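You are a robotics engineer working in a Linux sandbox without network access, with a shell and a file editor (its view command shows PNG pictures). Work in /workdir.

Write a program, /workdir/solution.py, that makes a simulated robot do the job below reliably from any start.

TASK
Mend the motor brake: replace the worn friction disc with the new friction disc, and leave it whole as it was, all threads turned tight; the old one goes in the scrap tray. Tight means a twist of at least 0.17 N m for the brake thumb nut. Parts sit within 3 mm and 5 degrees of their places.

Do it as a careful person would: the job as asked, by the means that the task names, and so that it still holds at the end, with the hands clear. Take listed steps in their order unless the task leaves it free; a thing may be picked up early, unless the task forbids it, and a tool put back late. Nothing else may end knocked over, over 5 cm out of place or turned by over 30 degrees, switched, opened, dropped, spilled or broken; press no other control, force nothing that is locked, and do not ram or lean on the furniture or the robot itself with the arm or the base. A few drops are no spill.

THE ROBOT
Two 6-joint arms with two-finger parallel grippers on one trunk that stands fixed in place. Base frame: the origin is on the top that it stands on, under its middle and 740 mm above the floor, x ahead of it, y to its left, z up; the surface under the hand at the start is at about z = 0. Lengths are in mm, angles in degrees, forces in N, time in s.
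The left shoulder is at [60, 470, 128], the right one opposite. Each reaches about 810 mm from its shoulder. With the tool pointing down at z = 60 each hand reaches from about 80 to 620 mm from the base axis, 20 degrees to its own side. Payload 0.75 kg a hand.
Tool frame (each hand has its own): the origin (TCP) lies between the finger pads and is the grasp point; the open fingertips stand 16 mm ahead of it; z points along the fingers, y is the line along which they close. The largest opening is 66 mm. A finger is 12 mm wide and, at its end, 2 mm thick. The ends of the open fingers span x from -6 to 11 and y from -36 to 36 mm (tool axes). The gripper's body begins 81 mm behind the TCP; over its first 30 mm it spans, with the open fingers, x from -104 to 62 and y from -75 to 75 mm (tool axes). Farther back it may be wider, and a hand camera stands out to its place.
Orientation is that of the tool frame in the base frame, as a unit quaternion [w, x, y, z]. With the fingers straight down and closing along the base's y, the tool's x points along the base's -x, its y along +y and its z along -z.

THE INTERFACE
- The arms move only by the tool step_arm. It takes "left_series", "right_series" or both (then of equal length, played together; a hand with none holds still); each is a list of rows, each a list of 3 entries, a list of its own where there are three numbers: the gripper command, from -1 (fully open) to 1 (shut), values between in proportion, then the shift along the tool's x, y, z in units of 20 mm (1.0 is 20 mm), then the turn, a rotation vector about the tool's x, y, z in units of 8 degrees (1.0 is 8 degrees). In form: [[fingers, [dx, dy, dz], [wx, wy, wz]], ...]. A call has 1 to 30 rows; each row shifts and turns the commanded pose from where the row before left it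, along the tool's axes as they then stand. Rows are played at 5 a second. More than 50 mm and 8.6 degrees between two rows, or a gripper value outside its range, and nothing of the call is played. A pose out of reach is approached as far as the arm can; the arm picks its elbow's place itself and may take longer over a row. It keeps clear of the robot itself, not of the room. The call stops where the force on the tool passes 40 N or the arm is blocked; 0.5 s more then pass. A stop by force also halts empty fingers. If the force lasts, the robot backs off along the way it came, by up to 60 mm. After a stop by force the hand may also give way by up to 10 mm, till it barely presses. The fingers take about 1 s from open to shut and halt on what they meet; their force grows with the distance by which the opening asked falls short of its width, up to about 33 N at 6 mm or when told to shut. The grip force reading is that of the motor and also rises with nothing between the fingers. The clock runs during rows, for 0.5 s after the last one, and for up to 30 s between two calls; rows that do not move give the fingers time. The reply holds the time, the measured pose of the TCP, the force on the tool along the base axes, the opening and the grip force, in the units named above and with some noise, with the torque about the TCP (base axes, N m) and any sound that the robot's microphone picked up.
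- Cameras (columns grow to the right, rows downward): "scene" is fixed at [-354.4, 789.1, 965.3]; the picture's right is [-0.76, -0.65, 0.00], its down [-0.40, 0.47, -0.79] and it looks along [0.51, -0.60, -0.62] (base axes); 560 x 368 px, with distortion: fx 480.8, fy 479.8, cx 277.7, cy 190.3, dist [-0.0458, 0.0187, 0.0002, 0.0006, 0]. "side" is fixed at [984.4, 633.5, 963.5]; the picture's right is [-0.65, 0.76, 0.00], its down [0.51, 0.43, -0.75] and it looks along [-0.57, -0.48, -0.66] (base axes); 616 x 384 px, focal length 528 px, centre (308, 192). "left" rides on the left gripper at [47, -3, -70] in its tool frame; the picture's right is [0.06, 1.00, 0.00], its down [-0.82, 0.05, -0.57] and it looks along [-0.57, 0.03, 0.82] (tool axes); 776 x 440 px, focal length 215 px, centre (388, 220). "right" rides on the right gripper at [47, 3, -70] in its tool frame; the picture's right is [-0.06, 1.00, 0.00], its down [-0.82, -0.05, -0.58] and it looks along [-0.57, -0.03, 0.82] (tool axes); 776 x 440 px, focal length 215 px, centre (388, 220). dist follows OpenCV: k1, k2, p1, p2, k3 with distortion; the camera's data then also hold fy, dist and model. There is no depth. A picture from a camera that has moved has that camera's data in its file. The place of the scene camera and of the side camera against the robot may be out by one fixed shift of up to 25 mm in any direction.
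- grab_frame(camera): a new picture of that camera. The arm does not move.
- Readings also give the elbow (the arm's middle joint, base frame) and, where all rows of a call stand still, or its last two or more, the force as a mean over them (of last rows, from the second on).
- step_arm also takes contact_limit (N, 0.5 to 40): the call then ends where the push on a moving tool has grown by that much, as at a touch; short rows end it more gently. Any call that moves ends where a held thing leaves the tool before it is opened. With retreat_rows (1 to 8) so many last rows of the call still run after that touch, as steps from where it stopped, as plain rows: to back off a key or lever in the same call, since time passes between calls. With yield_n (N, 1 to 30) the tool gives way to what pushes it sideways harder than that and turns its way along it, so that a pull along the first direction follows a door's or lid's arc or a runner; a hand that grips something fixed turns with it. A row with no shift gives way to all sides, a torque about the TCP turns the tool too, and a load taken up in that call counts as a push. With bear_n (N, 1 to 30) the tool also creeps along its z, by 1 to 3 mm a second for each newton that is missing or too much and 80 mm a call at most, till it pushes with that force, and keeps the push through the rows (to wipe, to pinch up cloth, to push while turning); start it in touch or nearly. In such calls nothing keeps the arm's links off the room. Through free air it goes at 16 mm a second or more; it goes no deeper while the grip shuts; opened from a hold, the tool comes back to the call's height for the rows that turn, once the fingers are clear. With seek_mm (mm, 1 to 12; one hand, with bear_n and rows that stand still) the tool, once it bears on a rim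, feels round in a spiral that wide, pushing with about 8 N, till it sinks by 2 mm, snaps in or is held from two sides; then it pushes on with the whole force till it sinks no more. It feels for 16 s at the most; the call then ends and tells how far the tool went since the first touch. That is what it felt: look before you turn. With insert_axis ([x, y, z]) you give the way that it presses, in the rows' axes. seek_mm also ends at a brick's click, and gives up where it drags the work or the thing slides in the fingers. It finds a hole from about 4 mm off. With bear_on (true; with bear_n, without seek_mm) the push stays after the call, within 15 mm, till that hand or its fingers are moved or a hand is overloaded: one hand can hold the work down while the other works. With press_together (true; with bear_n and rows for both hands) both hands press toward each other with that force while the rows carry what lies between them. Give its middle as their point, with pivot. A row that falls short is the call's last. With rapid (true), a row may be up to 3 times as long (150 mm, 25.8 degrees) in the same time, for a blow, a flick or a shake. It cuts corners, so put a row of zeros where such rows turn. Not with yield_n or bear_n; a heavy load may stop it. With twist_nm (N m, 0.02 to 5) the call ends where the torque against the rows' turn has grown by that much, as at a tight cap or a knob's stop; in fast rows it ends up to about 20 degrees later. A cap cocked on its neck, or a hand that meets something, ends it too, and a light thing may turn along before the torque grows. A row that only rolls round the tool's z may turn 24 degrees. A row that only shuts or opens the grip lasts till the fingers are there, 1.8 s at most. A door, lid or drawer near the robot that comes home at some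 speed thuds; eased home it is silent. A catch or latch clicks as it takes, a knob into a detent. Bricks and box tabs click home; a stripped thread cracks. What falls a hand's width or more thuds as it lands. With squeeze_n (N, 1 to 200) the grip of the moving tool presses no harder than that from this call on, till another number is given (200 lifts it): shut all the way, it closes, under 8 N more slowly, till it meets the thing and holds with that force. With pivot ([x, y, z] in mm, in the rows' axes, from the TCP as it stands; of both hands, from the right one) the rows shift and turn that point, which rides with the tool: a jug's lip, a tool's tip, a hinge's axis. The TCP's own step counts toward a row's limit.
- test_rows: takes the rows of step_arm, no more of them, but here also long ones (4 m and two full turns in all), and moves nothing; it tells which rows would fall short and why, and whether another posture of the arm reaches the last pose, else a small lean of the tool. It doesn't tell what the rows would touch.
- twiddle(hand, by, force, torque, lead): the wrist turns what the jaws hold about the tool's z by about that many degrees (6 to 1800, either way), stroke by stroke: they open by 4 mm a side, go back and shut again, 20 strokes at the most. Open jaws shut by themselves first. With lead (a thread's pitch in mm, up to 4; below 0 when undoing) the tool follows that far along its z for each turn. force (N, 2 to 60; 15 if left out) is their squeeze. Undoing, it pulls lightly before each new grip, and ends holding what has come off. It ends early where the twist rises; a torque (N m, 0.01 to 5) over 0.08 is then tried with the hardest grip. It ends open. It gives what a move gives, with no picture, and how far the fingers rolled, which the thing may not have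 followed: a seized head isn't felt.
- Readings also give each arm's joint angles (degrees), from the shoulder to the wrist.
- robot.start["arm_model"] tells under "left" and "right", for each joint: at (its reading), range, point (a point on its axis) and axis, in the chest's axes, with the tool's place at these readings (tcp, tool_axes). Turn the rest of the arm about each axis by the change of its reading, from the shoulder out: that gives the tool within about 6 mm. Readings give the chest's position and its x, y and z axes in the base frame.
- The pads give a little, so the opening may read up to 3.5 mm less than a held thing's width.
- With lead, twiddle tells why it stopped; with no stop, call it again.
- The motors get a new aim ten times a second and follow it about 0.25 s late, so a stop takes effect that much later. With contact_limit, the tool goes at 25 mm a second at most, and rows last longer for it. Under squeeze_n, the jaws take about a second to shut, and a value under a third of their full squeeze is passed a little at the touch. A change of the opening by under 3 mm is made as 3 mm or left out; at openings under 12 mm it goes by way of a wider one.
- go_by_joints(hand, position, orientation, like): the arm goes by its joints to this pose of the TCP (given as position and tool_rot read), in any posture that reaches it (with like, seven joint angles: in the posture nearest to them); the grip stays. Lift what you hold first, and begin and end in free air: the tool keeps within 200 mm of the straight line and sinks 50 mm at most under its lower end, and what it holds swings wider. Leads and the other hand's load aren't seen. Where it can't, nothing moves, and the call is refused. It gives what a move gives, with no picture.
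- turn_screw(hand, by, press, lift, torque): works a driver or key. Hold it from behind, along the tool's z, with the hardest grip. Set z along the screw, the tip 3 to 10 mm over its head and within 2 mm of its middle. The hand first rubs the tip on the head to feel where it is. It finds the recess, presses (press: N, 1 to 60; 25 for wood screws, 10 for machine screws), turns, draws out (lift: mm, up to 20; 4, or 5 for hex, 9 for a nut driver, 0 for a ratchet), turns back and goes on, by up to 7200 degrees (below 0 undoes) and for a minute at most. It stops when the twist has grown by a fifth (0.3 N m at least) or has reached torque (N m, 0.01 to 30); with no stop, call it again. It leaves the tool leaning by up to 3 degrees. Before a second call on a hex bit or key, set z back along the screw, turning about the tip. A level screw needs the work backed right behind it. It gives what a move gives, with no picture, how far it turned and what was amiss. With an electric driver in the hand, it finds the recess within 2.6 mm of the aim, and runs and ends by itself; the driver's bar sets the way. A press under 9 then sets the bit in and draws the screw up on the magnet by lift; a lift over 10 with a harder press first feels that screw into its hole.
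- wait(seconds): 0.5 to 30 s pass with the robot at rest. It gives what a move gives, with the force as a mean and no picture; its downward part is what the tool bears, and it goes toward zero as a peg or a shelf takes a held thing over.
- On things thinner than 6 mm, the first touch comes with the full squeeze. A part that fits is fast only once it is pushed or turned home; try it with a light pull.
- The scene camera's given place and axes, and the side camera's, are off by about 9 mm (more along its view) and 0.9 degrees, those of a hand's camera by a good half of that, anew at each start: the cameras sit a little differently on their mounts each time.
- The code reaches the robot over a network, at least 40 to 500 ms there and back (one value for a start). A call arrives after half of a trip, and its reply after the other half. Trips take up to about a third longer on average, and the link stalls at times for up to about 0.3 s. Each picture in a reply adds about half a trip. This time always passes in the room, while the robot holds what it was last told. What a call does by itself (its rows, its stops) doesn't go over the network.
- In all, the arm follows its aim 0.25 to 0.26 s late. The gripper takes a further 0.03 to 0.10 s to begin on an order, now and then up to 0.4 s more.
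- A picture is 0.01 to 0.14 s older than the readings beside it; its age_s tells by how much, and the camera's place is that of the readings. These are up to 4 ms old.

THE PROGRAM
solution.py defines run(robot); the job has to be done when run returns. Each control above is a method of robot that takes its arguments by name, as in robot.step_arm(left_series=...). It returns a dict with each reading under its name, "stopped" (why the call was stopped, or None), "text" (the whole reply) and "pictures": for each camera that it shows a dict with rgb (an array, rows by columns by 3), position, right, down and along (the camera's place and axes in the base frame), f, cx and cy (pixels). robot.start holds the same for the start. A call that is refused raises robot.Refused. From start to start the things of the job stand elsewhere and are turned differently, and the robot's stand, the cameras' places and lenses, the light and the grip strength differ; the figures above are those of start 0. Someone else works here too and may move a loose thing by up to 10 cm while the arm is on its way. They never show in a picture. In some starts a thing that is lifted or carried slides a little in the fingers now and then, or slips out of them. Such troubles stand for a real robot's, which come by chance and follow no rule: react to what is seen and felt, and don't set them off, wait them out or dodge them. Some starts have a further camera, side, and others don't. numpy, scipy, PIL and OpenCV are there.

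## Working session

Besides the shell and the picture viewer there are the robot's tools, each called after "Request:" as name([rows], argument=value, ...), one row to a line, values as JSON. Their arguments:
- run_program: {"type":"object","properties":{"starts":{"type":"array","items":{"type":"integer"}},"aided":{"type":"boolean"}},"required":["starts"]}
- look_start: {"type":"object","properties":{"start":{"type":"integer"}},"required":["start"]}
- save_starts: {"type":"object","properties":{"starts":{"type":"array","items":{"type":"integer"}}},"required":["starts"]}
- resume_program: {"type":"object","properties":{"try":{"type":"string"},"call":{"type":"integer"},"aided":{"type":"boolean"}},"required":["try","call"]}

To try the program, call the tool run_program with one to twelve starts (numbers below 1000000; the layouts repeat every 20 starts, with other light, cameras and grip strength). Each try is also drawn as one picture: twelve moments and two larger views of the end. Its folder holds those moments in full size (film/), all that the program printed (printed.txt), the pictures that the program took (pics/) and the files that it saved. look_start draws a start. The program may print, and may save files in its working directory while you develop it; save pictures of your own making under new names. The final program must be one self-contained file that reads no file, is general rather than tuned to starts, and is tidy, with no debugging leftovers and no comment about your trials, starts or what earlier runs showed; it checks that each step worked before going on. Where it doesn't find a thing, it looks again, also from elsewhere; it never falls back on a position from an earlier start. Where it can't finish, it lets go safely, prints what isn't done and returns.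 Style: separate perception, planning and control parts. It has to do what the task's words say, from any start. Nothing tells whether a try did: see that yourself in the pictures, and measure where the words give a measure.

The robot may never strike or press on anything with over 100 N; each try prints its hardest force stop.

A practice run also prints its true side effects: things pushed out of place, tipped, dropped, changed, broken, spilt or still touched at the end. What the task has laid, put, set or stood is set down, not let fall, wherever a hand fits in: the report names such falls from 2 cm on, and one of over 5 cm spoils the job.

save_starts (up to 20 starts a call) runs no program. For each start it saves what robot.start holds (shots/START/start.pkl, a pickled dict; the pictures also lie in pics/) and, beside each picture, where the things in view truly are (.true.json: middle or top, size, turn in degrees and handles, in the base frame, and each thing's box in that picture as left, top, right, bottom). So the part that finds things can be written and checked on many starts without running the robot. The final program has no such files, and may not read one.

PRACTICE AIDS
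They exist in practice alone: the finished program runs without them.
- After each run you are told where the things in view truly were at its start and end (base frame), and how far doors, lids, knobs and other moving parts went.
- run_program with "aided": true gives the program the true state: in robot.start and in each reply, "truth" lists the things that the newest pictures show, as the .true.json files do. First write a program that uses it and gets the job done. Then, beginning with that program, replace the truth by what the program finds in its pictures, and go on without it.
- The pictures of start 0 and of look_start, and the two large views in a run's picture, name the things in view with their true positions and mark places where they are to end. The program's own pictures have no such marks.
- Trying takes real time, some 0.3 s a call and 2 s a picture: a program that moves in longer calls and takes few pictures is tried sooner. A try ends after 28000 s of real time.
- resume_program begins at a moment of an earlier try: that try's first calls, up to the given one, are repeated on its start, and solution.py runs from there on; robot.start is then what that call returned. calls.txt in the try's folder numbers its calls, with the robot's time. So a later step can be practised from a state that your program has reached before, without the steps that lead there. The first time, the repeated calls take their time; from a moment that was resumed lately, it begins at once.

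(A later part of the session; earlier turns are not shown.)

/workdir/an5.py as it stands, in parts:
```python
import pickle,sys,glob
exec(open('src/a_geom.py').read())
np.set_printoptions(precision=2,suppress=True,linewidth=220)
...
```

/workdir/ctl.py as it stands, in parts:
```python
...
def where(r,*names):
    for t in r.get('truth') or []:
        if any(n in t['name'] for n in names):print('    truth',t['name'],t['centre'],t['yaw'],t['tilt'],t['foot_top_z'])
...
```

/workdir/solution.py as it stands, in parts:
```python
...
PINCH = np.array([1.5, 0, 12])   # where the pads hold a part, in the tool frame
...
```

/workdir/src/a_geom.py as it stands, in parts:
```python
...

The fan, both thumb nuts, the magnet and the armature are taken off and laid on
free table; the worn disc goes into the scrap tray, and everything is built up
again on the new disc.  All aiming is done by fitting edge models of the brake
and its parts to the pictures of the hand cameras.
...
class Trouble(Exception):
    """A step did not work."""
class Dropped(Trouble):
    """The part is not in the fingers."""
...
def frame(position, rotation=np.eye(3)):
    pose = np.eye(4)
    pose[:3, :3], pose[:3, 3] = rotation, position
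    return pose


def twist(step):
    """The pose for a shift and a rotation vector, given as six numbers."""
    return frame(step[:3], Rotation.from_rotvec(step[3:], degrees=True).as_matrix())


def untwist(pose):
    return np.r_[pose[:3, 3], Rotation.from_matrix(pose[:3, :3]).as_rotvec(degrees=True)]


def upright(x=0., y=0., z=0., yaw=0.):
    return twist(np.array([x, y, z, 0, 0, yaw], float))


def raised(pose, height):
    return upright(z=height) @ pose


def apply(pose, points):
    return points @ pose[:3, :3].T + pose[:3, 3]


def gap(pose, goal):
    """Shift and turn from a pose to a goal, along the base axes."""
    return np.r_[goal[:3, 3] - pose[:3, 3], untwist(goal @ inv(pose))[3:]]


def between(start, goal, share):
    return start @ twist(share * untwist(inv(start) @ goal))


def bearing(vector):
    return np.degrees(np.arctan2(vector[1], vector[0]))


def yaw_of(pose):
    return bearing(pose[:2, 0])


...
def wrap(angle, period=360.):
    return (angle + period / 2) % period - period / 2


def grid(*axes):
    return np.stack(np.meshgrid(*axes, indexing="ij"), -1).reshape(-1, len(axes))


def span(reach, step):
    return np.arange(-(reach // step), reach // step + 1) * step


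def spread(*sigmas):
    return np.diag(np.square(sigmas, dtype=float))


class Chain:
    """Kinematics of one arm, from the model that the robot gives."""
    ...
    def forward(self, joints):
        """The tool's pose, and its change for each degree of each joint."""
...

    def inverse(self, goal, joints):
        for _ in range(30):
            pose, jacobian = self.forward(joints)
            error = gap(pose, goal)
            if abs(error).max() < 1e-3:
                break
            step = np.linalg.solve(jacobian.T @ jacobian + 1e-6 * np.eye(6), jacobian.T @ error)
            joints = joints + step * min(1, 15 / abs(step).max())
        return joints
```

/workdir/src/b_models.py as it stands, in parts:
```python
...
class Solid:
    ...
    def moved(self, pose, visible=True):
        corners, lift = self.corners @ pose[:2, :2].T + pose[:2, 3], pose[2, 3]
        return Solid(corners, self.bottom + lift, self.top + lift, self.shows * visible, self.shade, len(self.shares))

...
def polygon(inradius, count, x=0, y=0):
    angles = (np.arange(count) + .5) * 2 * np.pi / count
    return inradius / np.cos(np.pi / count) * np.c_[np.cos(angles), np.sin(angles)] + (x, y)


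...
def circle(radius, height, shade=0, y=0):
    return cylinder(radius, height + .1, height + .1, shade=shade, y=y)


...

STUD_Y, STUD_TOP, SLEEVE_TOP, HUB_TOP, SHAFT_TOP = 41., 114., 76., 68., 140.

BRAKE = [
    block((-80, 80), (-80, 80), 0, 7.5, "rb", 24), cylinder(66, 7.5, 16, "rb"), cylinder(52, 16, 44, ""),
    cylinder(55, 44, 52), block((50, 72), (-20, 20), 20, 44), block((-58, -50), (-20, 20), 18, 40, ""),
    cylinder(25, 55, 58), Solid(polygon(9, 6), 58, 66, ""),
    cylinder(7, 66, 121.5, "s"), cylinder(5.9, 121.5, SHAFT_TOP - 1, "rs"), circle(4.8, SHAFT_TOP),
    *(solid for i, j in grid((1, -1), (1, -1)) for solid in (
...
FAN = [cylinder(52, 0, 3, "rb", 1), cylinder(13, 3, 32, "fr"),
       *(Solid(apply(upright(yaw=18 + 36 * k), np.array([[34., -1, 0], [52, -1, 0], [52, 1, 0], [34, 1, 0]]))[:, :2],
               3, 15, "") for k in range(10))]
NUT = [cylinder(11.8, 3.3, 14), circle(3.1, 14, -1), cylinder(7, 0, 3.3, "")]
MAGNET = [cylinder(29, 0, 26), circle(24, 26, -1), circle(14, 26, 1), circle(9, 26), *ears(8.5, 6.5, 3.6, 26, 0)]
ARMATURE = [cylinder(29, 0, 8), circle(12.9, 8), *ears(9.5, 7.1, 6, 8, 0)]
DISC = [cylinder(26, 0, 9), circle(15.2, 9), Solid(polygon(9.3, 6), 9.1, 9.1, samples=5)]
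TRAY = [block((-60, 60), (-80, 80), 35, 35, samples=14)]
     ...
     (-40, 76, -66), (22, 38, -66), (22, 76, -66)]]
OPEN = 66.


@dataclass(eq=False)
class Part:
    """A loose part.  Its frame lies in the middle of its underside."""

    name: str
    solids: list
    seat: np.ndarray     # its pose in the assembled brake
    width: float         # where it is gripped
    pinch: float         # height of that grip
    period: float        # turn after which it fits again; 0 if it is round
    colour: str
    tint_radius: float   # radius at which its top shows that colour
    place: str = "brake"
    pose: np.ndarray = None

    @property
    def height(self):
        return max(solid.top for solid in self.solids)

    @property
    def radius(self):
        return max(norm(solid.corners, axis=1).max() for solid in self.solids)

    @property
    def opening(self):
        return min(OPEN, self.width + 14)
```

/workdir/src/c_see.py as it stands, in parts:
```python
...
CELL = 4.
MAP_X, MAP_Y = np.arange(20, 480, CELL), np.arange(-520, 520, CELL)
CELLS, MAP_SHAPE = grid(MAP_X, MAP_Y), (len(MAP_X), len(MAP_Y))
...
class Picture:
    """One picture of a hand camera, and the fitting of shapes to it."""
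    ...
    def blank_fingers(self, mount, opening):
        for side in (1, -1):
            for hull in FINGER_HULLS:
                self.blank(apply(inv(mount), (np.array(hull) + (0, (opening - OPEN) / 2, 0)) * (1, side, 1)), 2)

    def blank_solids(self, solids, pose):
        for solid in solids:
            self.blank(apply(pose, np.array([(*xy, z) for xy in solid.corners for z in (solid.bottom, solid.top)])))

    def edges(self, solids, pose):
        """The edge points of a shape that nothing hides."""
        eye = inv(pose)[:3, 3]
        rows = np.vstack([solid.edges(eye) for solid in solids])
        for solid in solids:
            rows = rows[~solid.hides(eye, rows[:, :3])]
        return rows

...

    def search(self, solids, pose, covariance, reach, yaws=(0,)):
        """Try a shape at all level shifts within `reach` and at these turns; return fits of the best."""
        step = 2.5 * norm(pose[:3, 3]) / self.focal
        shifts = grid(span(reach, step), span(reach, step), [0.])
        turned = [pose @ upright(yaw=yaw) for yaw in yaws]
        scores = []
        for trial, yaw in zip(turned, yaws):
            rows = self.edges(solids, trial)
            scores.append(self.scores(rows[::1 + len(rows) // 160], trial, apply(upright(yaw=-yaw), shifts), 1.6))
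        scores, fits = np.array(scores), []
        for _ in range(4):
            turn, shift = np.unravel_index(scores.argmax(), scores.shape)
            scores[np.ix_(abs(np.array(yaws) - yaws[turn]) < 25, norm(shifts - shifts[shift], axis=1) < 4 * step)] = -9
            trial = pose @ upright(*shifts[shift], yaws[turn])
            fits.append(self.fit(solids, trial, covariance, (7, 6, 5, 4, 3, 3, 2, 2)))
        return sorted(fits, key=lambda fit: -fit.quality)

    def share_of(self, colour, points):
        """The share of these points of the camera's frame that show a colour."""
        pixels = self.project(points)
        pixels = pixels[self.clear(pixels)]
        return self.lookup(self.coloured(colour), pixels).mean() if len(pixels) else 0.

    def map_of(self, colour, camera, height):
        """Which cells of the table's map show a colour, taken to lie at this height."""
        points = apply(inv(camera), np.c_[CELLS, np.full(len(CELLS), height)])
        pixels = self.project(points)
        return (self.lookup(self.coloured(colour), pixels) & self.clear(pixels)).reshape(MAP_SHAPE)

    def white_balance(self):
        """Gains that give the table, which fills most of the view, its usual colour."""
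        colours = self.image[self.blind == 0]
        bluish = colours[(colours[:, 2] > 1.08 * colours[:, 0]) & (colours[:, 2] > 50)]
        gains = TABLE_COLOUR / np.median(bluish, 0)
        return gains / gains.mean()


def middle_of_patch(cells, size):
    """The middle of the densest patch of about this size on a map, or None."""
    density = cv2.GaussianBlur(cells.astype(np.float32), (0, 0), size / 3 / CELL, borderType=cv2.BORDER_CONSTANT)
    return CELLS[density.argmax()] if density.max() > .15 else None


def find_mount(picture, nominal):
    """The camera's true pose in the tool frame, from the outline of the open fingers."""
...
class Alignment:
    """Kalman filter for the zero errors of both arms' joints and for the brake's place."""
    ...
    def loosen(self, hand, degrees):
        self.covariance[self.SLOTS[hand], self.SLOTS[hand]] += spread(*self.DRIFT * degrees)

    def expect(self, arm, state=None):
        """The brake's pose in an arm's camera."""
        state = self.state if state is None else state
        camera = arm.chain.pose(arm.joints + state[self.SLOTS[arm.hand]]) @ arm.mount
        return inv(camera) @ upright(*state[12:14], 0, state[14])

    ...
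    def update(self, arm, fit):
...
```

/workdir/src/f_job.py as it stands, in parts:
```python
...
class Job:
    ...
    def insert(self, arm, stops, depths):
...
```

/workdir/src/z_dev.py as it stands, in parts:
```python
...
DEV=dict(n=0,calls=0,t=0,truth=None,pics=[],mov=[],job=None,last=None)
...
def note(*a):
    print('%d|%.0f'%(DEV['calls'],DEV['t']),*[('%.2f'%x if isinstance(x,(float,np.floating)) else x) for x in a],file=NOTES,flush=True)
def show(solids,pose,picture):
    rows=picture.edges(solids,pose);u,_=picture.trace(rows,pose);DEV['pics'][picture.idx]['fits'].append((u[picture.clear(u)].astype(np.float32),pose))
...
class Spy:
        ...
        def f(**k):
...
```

```bash
cd /workdir; mkdir -p old; cp src/*.py old/; python3 - <<'EOF'
import re
p='src/a_geom.py';s=open(p).read()
old=s[s.index("    def inverse(self, goal, joints):"):]
new='''    def inverse(self, goal, joints, shoulder=True):
        """Joint angles for a pose; without the shoulder, position goes before orientation."""
        weights = np.array([1, 1, 1, .3, .3, .3])
        for _ in range(30):
            pose, jacobian = self.forward(joints)
            jacobian = jacobian * weights[:, None] * (1, shoulder, 1, 1, 1, 1)
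            step = np.linalg.solve(jacobian.T @ jacobian + 1e-6 * np.eye(6), jacobian.T @ (gap(pose, goal) * weights))
            joints = joints + step * min(1, 15 / (abs(step).max() + 1e-9))
            if abs(step).max() < 1e-3:
                break
        return joints


'''
s=s.replace(old,new)
s=s.replace('''def grid(*axes):''','''def levelled(pose):
    return upright(*pose[:3, 3], yaw_of(pose))


def grid(*axes):''')
open(p,'w').write(s)

p='src/b_models.py';s=open(p).read()
old=s[s.index("@dataclass(eq=False)"):]
new='''@dataclass(eq=False)
class Part:
    """A loose part.  Its frame lies in the middle of its underside."""

    name: str
    solids: list
    seat: np.ndarray     # its pose in the assembled brake
    width: float         # where it is gripped
    pinch: float         # height of that grip
    period: float        # turn after which it fits again; 0 if it is round
    colour: str
    tint: tuple          # radius and height of a ring on it that shows that colour
    edges: tuple = ()    # heights of the edges that its bores pass on the way to the seat
    weight: float = .5
    place: str = "brake"   # or "hand", "table", "tray", "lost"
    pose: np.ndarray = None

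    @property
    def height(self):
        return max(solid.top for solid in self.solids)

    @property
    def radius(self):
        return max(norm(solid.corners, axis=1).max() for solid in self.solids)

    @property
    def opening(self):
        return min(OPEN, self.width + 14)

    @property
    def ring(self):
        return np.c_[polygon(self.tint[0], 24), np.full(24, self.tint[1])]


'''
s=s.replace(old,new)
open(p,'w').write(s)

p='src/c_see.py';s=open(p).read()
old=s[s.index("    def search(self, solids"):s.index("    def share_of(")]
new='''    def search(self, solids, pose, covariance, shifts, yaws=(0,)):
        """Try a shape at these level shifts and turns; return fits of the best, the best first."""
        shifts, yaws, scores = np.c_[shifts, np.zeros(len(shifts))], np.array(yaws), []
        for yaw in yaws:
            trial = pose @ upright(yaw=yaw)
            rows = self.edges(solids, trial)
            scores.append(self.scores(rows[::1 + len(rows) // 160], trial, apply(upright(yaw=-yaw), shifts), 1.6))
        scores, fits = np.array(scores), []
        while len(fits) < 4 and scores.max() > -9:
            turn, shift = np.unravel_index(scores.argmax(), scores.shape)
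            near = norm(shifts - shifts[shift], axis=1) < 10 * norm(pose[:3, 3]) / self.focal
            scores[np.ix_(abs(yaws - yaws[turn]) < 25, near)] = -9
            fits.append(self.fit(solids, pose @ upright(*shifts[shift], yaws[turn]), covariance, (7, 6, 5, 4, 3, 3, 2, 2)))
        return sorted(fits, key=lambda fit: -fit.quality)

    def around(self, pose, reach):
        """Shifts within `reach` that are fine enough for a search at this distance."""
        steps = span(reach, 2.5 * norm(pose[:3, 3]) / self.focal)
        return grid(steps, steps)

'''
s=s.replace(old,new)
open(p,'w').write(s)
EOF
cat > src/c_scene.py <<'EOF'
class Scene:
    """What is known of the brake, the loose parts, the tray and the free table."""

    def __init__(self):
        self.alignment = Alignment()
        self.fan = Part("fan", FAN, upright(z=122), 26, 18, 0, "white", (24, 3), (SHAFT_TOP,))
        self.nuts = [Part(f"{side} thumb nut", NUT, upright(y=y, z=102), 24, 8.5, 0, "yellow", (7.5, 14), (STUD_TOP,))
                     for side, y in (("left", STUD_Y), ("right", -STUD_Y))]
        self.magnet = Part("magnet", MAGNET, upright(z=76), 58, 14, 180, "yellow", (26.5, 26), (SHAFT_TOP, STUD_TOP), 4.5)
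        self.armature = Part("armature", ARMATURE, upright(z=67), 58, 5.5, 180, "grey", (21, 8), (STUD_TOP, SLEEVE_TOP), 1.5)
        self.worn = Part("worn disc", DISC, upright(z=58), 52, 5.5, 60, "dark", (21, 9))
        self.new = Part("new disc", DISC, upright(z=58), 52, 5.5, 60, "yellow", (21, 9), (SHAFT_TOP, HUB_TOP), place="lost")
        self.parts = [self.fan, *self.nuts, self.magnet, self.armature, self.worn, self.new]
        self.tray = None
        self.table = {}   # for each hand, the cells of the map that it last saw bare

    @property
    def brake(self):
        return self.alignment.brake

    @property
    def clear(self):
        """The height at which things pass over the brake."""
        return SHAFT_TOP + 16 + 12 * (self.fan.place == "brake")

    def brake_solids(self, with_parts=True, but=None):
        return BRAKE + [solid.moved(part.pose if part.pose is not None else part.seat, with_parts)
                        for part in self.parts if part.place == "brake" and part is not but for solid in part.solids]

    def pose_of(self, part):
        """A part's pose in the base frame.  On the brake, `part.pose` is kept in the brake's frame."""
        if part.place == "brake":
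            return self.brake @ (part.seat if part.pose is None else part.pose)
        return part.pose

    def find_brake(self, arm, picture):
        """Look for the brake all over the picture."""
        middle = middle_of_patch(picture.map_of("green", arm.camera, 30) & (abs(MAP_Y) < 300), 120)
        if middle is None:
            return False
        known = self.alignment.covariance[14, 14] < 100
        expected = inv(arm.camera) @ upright(*middle, 0, self.alignment.state[14])
        fit = picture.search(self.brake_solids(), expected, spread(15, 15, 15, 3, 3, 5), picture.around(expected, 64),
                             span(8, 4) if known else np.arange(-90, 90, 10))[0]
        note('brake',arm.hand,middle,fit.quality);show(self.brake_solids(),fit.pose,picture)#DEV
        if fit.quality < .6:
            return False
        if not known:
            pose = arm.camera @ fit.pose
            self.alignment.state[12:] = *pose[:2, 3], yaw_of(pose)
        self.alignment.update(arm, fit)
        return True

    def see_brake(self, arm, picture):
        """Set an arm's alignment right by a picture of the brake."""
        self.alignment.loosen(arm.hand, .04 + min(.3, arm.travelled / 1500))
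        arm.travelled = 0.
        solids, expected, doubt = self.brake_solids(not arm.held), self.alignment.expect(arm), self.alignment.doubt(arm)
        fit = picture.fit(solids, expected, doubt)
        if fit.quality < .7:
            fit = max(fit, *picture.search(solids, expected, doubt, picture.around(expected, 24)), key=lambda f: f.quality)
        before=arm.tool;show(solids,fit.pose,picture)#DEV
        if fit.quality > .55:
            self.alignment.update(arm, fit)
        note('look',arm.hand,fit.quality,gap(before,arm.tool),'off',self.alignment.offsets(arm.hand),self.alignment.state[12:])#DEV
        return fit.quality > .55

    def see_held(self, arm, picture):
        """Measure how the part sits in the fingers, and blank it in the picture."""
        solids, expected = arm.held.solids, inv(arm.mount) @ arm.hold
        fit = picture.fit(solids, expected, spread(2, 2, 3, 1.5, 1.5, 3), (9, 7, 5, 4, 3, 2, 2))
        if fit.quality < .65:
            starts = [expected @ twist(np.array([0, 0, drop, 0, 0, 0.])) for drop in (-6, -3, 3)]
            starts += [inv(arm.mount) @ frame(PINCH) @ twist(np.array([x, 0, 0, 0, swing, 0.])) @ frame(-PINCH) @ arm.hold
                       for x, swing in ((0, -12), (0, 12), (-4, 0), (4, 0))]
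            others = [picture.fit(solids, start, spread(2, 2, 3, 4, 4, 4), (9, 7, 5, 4, 3, 2, 2)) for start in starts]
            fit = max(fit, *(other for other in others if other.quality > fit.quality + .1), fit, key=lambda f: f.quality)
        note('held',arm.held.name,fit.quality,gap(arm.hold,arm.mount@fit.pose));show(solids,fit.pose,picture)#DEV
        if fit.quality > .5:
            arm.hold = arm.mount @ fit.pose
        picture.blank_solids(solids, inv(arm.mount) @ arm.hold)

    def match(self, arm, picture, part, pose, shifts, yaws):
        """The pose of a part that lies level at one of these shifts and turns from a pose, or None."""
        fits = picture.search(part.solids, inv(arm.camera) @ pose, spread(6, 6, 4, .6, .6, 8), shifts, yaws)
        for fit in fits:
            share = picture.share_of(part.colour, apply(fit.pose, part.ring))
            note('match',part.name,fit.quality,share,gap(pose,arm.camera@fit.pose));show(part.solids,fit.pose,picture)#DEV
            if fit.quality > .6 and share > .5:
                return levelled(arm.camera @ fit.pose)
        return None

    def see_part(self, arm, picture, part, reach):
        """Find a part near to where it is thought to lie."""
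        yaws = span(30, 10) if part.period and reach > 10 else (0,)
        pose = self.match(arm, picture, part, part.pose, picture.around(inv(arm.camera) @ part.pose, reach), yaws)
        if pose is not None:
            part.pose = pose
        return pose is not None

    def find_part(self, arm, picture, part):
        """Look for a part all over the table."""
        others = [(self.brake, 70)] + [(other.pose, other.radius) for other in self.parts
                                       if other.place in ("table", "tray") and other is not part]
        floor = 6. if part is self.new else 0.
        cells = picture.map_of(part.colour, arm.camera, floor + part.tint[1]).astype(np.float32)
        ring = cv2.circle(np.zeros((21, 21), np.float32), (10, 10), round(part.tint[0] / CELL), 1.)
        likely = cv2.filter2D(cells, -1, ring / ring.sum(), borderType=cv2.BORDER_CONSTANT).ravel() > .4
        for pose, radius in others:
            likely &= norm(CELLS - pose[:2, 3], axis=1) > radius
        count, patches, sizes, middles = cv2.connectedComponentsWithStats(likely.reshape(MAP_SHAPE).astype(np.uint8))
        for index in 1 + np.argsort(abs(np.log(sizes[1:, 4] * CELL ** 2 / (3 * part.tint[0] ** 2))))[:6]:
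            places = CELLS[patches.ravel() == index]
            middle = places.mean(0)
            pose = self.match(arm, picture, part, upright(*middle, floor), places - middle, np.arange(0, part.period or 1, 12))
            if pose is not None:
                part.place, part.pose = "table", pose
                return True
        return False

    def see_on_brake(self, arm, picture, part, heights):
        """Fit a part at these heights over its seat; return the best height, or None."""
        brake, best = self.alignment.expect(arm), (.55, None)
        others = self.brake_solids(False, part)
        for height in heights:
            pose = raised(part.seat, height)
            rows = picture.edges(part.solids + [solid.moved(inv(pose), False) for solid in others], brake @ pose)
            fit = picture.fit(rows, brake @ pose, spread(.5, .5, 2, .7, .7, 2))
            if fit.quality > best[0] and picture.share_of(part.colour, apply(fit.pose, part.ring)) > .3:
                best = fit.quality, (inv(brake) @ fit.pose)[2, 3] - part.seat[2, 3]
            note('on brake',part.name,height,fit.quality,picture.share_of(part.colour, apply(fit.pose, part.ring)),gap(part.seat,inv(brake)@fit.pose))#DEV
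        return best[1]

    def find_tray(self, arm, picture):
        middle = middle_of_patch(picture.map_of("red", arm.camera, 25), 150)
        if middle is None:
            return False
        expected = inv(arm.camera) @ upright(*middle)
        fit = picture.search(TRAY, expected, spread(8, 8, 5, 1, 1, 6), picture.around(expected, 50), np.arange(-90, 90, 10))[0]
        note('tray',middle,fit.quality,(arm.camera@fit.pose)[:3,3],yaw_of(arm.camera@fit.pose));show(TRAY,fit.pose,picture)#DEV
        if fit.quality > .5:
            self.tray = upright(*(arm.camera @ fit.pose)[:2, 3], TRAY_FLOOR)
        return fit.quality > .5

    def see_table(self, arm, picture):
        self.table[arm.hand] = picture.map_of("table", arm.camera, 0)


EOF
cat > src/d_plan.py <<'EOF'
# ---------------------------------------------------------------------------
# Planning
# ---------------------------------------------------------------------------

DOWN = np.diag([-1., 1., -1.])
WRIST, ARM_REACH = 200., 580.    # wrist behind the TCP; farthest useful wrist from the shoulder
TILTS = (0, 7, 14, 20, 26, 32)
VIEWS = ((225, 320, 300), (250, 170, 300), (170, 280, 290), (310, 300, 300))   # of the left hand; the first is its rest


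def hand_pose(position, heading, tilt=0.):
    """Fingers down, camera behind them as seen along `heading`, wrist leaning back by `tilt`."""
    return upright(*position, heading) @ twist(np.array([0, 0, 0, 0, -tilt, 0.])) @ frame((0, 0, 0), DOWN)


def view_pose(arm, number=0):
    return hand_pose(np.multiply(VIEWS[number], (1, arm.side, 1)), 0)


def heading_of(tool):
    return yaw_of(tool @ upright(yaw=90)) - 90


def outward(arm, pose):
    """The heading from an arm's shoulder to a place."""
    return bearing(pose[:2, 3] - arm.chain.shoulder[:2])


def nearest_turn(wanted, base, period):
    """The angle nearest to `wanted` among `base` and its repeats; `wanted` itself with no period."""
    return wanted + wrap(base - wanted, period) if period else wanted


def heading_at(scene, arm, pose):
    """Over the brake the fingers close across the line of the studs; elsewhere the hand points outward."""
    if norm(pose[:2, 3] - scene.brake[:2, 3]) < 60:
        return nearest_turn(outward(arm, pose), yaw_of(scene.brake) + 90, 180)
    return outward(arm, pose)


def grasp_at(scene, arm, part, pose, tilt):
    """The tool's pose in the frame of a part that it is to grip at `pose`."""
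    heading = nearest_turn(heading_at(scene, arm, pose) - yaw_of(pose), 90, part.period)
    return hand_pose((0, 0, part.pinch), heading, tilt) @ frame(-PINCH * (part.solids is not NUT, 1, 1))


def stretch(scene, arm, part, places, headings, tilt):
    """Distance from the shoulder to the wrist while a part is carried over these places."""
    headings, tilt, wrist = np.radians(headings), np.radians(tilt), WRIST + PINCH[2]
    level = places - wrist * np.sin(tilt) * np.stack([np.cos(headings), np.sin(headings)], -1) - arm.chain.shoulder[:2]
    return np.hypot(norm(level, axis=-1), SHAFT_TOP + 16 + part.pinch + wrist * np.cos(tilt) - arm.chain.shoulder[2])


def carriers(scene, arms, part, poses):
    """The arms that can hold a part over all these places, each with the least tilt, the easiest first."""
    options = []
    for arm in arms:
        for tilt in TILTS:
            needs = [stretch(scene, arm, part, pose[:2, 3], heading_at(scene, arm, pose), tilt) for pose in poses]
            if max(needs) < ARM_REACH:
                options.append((tilt + max(needs) / 100, arm, tilt))
                break
    if not options:
        raise Trouble(f"no arm reaches the {part.name} and its place")
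    return [option[1:] for option in sorted(options, key=lambda option: option[0])]


def parking(scene, arm, part, tilt):
    """A bare spot of the table where a part can lie with room for the hand, or None."""
    bare = cv2.medianBlur(scene.table[arm.hand].astype(np.uint8), 3)
    room = cv2.distanceTransform(np.pad(bare, 1), cv2.DIST_L2, 5)[1:-1, 1:-1].ravel() * CELL
    room -= max(part.radius + 4, 34)
    keep_off = [(scene.brake[:2, 3], 170), ((0, 0), 185), (arm.chain.shoulder[:2], 195)]
    keep_off += [(other.pose[:2, 3], other.radius + max(part.radius + 15, 55))
                 for other in scene.parts if other.place == "table"]
    for middle, radius in keep_off:
        room = np.minimum(room, norm(CELLS - middle, axis=1) - radius)
    headings = bearing((CELLS - arm.chain.shoulder[:2]).T)
    room = np.minimum(room, ARM_REACH - stretch(scene, arm, part, CELLS, headings, tilt))
    cost = np.where(room > 4, norm(CELLS - scene.brake[:2, 3], axis=1) / 10 + CELLS[:, 0] / 20 - 2 * np.minimum(room, 18), np.inf)
    return upright(*CELLS[cost.argmin()]) if cost.min() < np.inf else None


def carried_to(scene, arm, pose):
    """The tool's pose that brings the held part to a place, turned as suits the hand and the part."""
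    part, turn = arm.held, heading_of(inv(arm.hold))
    period = part.period if norm(pose[:2, 3] - scene.brake[:2, 3]) < 60 else 0
    yaw = nearest_turn(heading_at(scene, arm, pose) - turn, yaw_of(pose), period)
    return upright(*pose[:3, 3], yaw) @ inv(arm.hold)


EOF
cat > src/e_ctl.py <<'EOF'
# ---------------------------------------------------------------------------
# Control
# ---------------------------------------------------------------------------

STILL = np.zeros(6)


class Arm:
    """One arm with its gripper and camera.

    A soft joint sags under load and stops short of its aim by a friction
    angle.  Every move leads each joint by both, and by what is still missing.
    """

    STIFFNESS = np.array([5., 2.4, 4.5, .6, 1.5, .2])   # N m for each degree
    SHOULDER_PLAY = .45   # smaller turns are left to the other joints, since the shoulder sticks most

    def __init__(self, robot, hand, alignment):
        self.robot, self.hand, self.alignment = robot, hand, alignment
        self.side = 1 if hand == "left" else -1
        self.chain = Chain(robot.start, hand)
        self.held = self.hold = None   # the part in the fingers, and its pose in the tool frame
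        self.take(robot.start)
        self.command, self.aim, self.missing = self.reading, self.joints, np.zeros(6)
        self.fingers, self.travelled = -1., 0.
        self.mount = self.given_mount = inv(self.reading) @ camera_pose(robot.start["pictures"][hand])
        self.gains = np.ones(3)

    def take(self, reply):
        def read(key):
            return np.array(reply[f"{self.hand}_{key}"], float)

        self.reading = frame(read("position"), Rotation.from_quat(np.roll(read("tool_rot"), -1)).as_matrix())
        self.force, self.torque, self.width = read("ft_force"), read("ft_torque"), float(read("width"))
        self.stopped, self.text = reply["stopped"], reply["text"]
        joints = read("joint angles")[Chain.MOVING]
        pose, jacobian = self.chain.forward(joints)
        self.joints = joints + np.linalg.solve(jacobian.T @ jacobian + 3 * np.eye(6), jacobian.T @ gap(pose, self.reading))

    @property
    def tool(self):
        return self.chain.pose(self.joints + self.alignment.offsets(self.hand))

    @property
    def camera(self):
        return self.tool @ self.mount

    def calibrate(self, shot):
        """Take the camera's place from a picture of the open fingers, and its colour cast from the table."""
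        mount, quality = find_mount(Picture(shot), self.given_mount)
        note('mount',self.hand,quality)#DEV
        if quality > .75:
            self.mount, self.gains = mount, self.develop(shot, mount, np.ones(3)).white_balance()
        return quality > .75

    def shoot(self):
        shot = self.robot.grab_frame(camera=self.hand)["pictures"][self.hand]
        pose, jacobian = self.chain.forward(self.joints)
        error = gap(pose, camera_pose(shot) @ inv(self.given_mount)) * (1, 1, 1, 0, 0, 0)
        self.joints = self.joints + np.linalg.solve(jacobian.T @ jacobian + 3 * np.eye(6), jacobian.T @ error)
        return shot

    def develop(self, shot, mount, gains):
        picture = Picture(shot, gains)
        picture.blank_fingers(mount, self.width)
        return picture

    def picture(self, shot=None):
        return self.develop(shot or self.shoot(), self.mount, self.gains)

    def leads(self, joints, push=0.):
        """Leads of the joints that bear the load and push down with a force, and their friction angles."""
        levers = np.degrees(self.chain.forward(joints)[1][2]) / 1000
        load = (self.held.weight if self.held else 0) - push
        sag = np.array([0, .35 + 3.5 * levers[1], -.42, 0, 0, 0]) + load * levers / self.STIFFNESS
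        return sag + self.missing, np.array([.13, .25 - 1.7 * levers[1], .4, .18, .2, .15])

    def sync(self):
        """Give the robot an absolute aim in free air, so that its commanded pose is known."""
        self.missing = np.zeros(6)
        aim = self.joints + self.leads(self.joints)[0]
        pose = self.chain.pose(aim)
        self.take(self.robot.go_by_joints(
            hand=self.hand, position=pose[:3, 3].tolist(), like=np.insert(self.joints, 2, 0).tolist(),
            orientation=np.roll(Rotation.from_matrix(pose[:3, :3]).as_quat(), 1).tolist()))
        self.command, self.aim = pose, aim

    def play(self, steps, **options):
        """Play rows of (fingers, step in the tool frame)."""
        for first in range(0, len(steps), 30):
            batch = steps[first:first + 30]
            rows = [[fingers, (step[:3] / 20).tolist(), (step[3:] / 8).tolist()] for fingers, step in batch]
            self.take(self.robot.step_arm(**{self.hand + "_series": rows}, **options))
            for self.fingers, step in batch:
                self.command = self.command @ twist(step)
            if self.stopped:
                self.command = self.chain.pose(self.joints + self.leads(self.joints)[0])
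                break
        self.aim = self.chain.inverse(self.command, self.joints)
        if self.held and self.width < self.held.width - 9:
            raise Dropped(f"the {self.held.name} has left the fingers")

    def follow(self, aims):
        steps, last = [], self.command
        for pose in map(self.chain.pose, aims):
            step = untwist(inv(last) @ pose)
            count = int(max(norm(step[:3]) / 48, norm(step[3:]) / 8.4)) + 1
            stations = [between(last, pose, share) for share in np.arange(count + 1) / count]
            steps += [(self.fingers, untwist(inv(a) @ b).round(6)) for a, b in zip(stations, stations[1:])]
            last = pose
        self.play(steps)

    def route(self, goals, step):
        """Joint angles along straight lines through the goals, each with the ways in which the joints last moved."""
        offsets = self.alignment.offsets(self.hand)
        start, joints, anchor, way, route = self.tool, self.joints, self.joints, np.zeros(6), []
        for goal in goals:
            error = gap(start, goal)
            count = int(max(norm(error[:3]) / step, norm(error[3:]) / 6)) + 1
            for share in np.arange(1, count + 1) / count:
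                pose = between(start, goal, share)
                exact = self.chain.inverse(pose, joints + offsets) - offsets
                turn = exact[1] - joints[1]
                if abs(turn) < self.SHOULDER_PLAY and turn * way[1] <= 0:
                    exact = self.chain.inverse(pose, joints + offsets, shoulder=False) - offsets
                joints = exact
                if norm(gap(self.chain.pose(joints + offsets), pose)) > 3 or joints[2] < 12:
                    raise Trouble(f"the {self.hand} arm cannot reach {goal[:3, 3].round()}")
                moves = abs(joints - anchor) > .04
                way, anchor = np.where(moves, np.sign(joints - anchor), way), np.where(moves, joints, anchor)
                route.append((joints, way))
            start = goal
        return route

    def go(self, *goals, step=25., free=True):
        """Move the tool in straight lines; `free` says that it will touch nothing."""
        route = self.route(goals, step)
        error = gap(self.tool, goals[-1])
        self.travelled += norm(error[:3]) + 3 * norm(error[3:])
        self.missing = self.missing * np.exp(-norm(error[:3]) / 40)
        aims = []
        for joints, way in route:
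            lead, friction = self.leads(joints)
            aims.append(joints + lead + way * friction)
        self.follow(aims + aims[-1:] * 2 + [joints + lead] * free)
        if free and self.stopped:
            raise Trouble(f"the {self.hand} arm was stopped: {self.stopped}")
        if free:
            self.missing = np.clip(self.missing + .7 * (joints - self.joints) * abs(way), -1.2, 1.2)

    def settle(self, goal, slack=.6, step=8.):
        """Go to a pose and correct what is left over."""
        for _ in range(5):
            self.go(goal, step=step)
            error = gap(self.tool, goal)
            note('settle',error)#DEV
            if norm(error[:2]) < slack and abs(error[2]) < 1 + slack and abs(error[3:]).max() < 1:
                break

    def press(self, force, sway=0., turn=0.):
        """Push straight down (or pull up), sinking by a few mm for each N in free air.

        With `sway` and `turn` the tool circles and twists meanwhile.
        """
        lead, friction = self.leads(self.joints, force)
        aim = self.joints + lead + np.sign(force) * friction * (0, 1, 0, 0, 0, 0)
        aims = list(np.linspace(self.aim, aim, 2 + int(abs(aim - self.aim)[1] / .5))[1:])
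        rates = inv(self.chain.forward(self.joints)[1])
        for phase in np.arange(1, 17) * np.pi / 4 if sway else ():
            circling = np.array([sway * np.cos(phase), sway * np.sin(phase), 0, 0, 0, turn * np.sin(phase / 2)])
            aims.append(aim + rates @ circling)
        self.follow(aims + [aim] * 3)

    def ease(self):
        """Stop pushing, and stay."""
        aim = self.joints + self.leads(self.joints)[0]
        self.follow(np.linspace(self.aim, aim, 2 + int(abs(aim - self.aim)[1]))[1:])

    def open(self, opening):
        self.held = None
        self.play([(1 - 2 * opening / OPEN, STILL)] * 2)

    def shut(self, squeeze=200):
        self.play([(1., STILL)] * 2, squeeze_n=squeeze)

    def roll(self, angle, fingers, rate=23., **options):
        """Set the fingers, then turn the tool about its own axis."""
        count = int(abs(angle) / rate) + 1
        turn = np.array([0, 0, 0, 0, 0, angle / count])
        self.play([(fingers, STILL)] + [(fingers, turn)] * count + [(fingers, STILL)] * 2, **options)


EOF
python3 - <<'EOF'
p='/workdir/src/b_models.py';s=open(p).read()
s=s.replace("STUD_Y, STUD_TOP, SLEEVE_TOP, HUB_TOP, SHAFT_TOP = 41., 114., 76., 68., 140.","STUD_Y, STUD_TOP, SLEEVE_TOP, HUB_TOP, SHAFT_TOP, TRAY_FLOOR = 41., 114., 76., 68., 140., 5.")
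s=s.replace("OPEN = 66.\n","OPEN = 66.\nPINCH = np.array([1.5, 0, 12])   # where the pads hold a part, in the tool frame\n")
open(p,'w').write(s)
p='/workdir/src/c_see.py';s=open(p).read()
s=s.replace('''def middle_of_patch(''','''def camera_pose(shot):
    axes = Rotation.from_matrix(np.transpose([shot["right"], shot["down"], shot["along"]]))
    return frame(shot["position"], axes.as_matrix())


def middle_of_patch(''')
open(p,'w').write(s)
EOF
```

```text
(no output)
```

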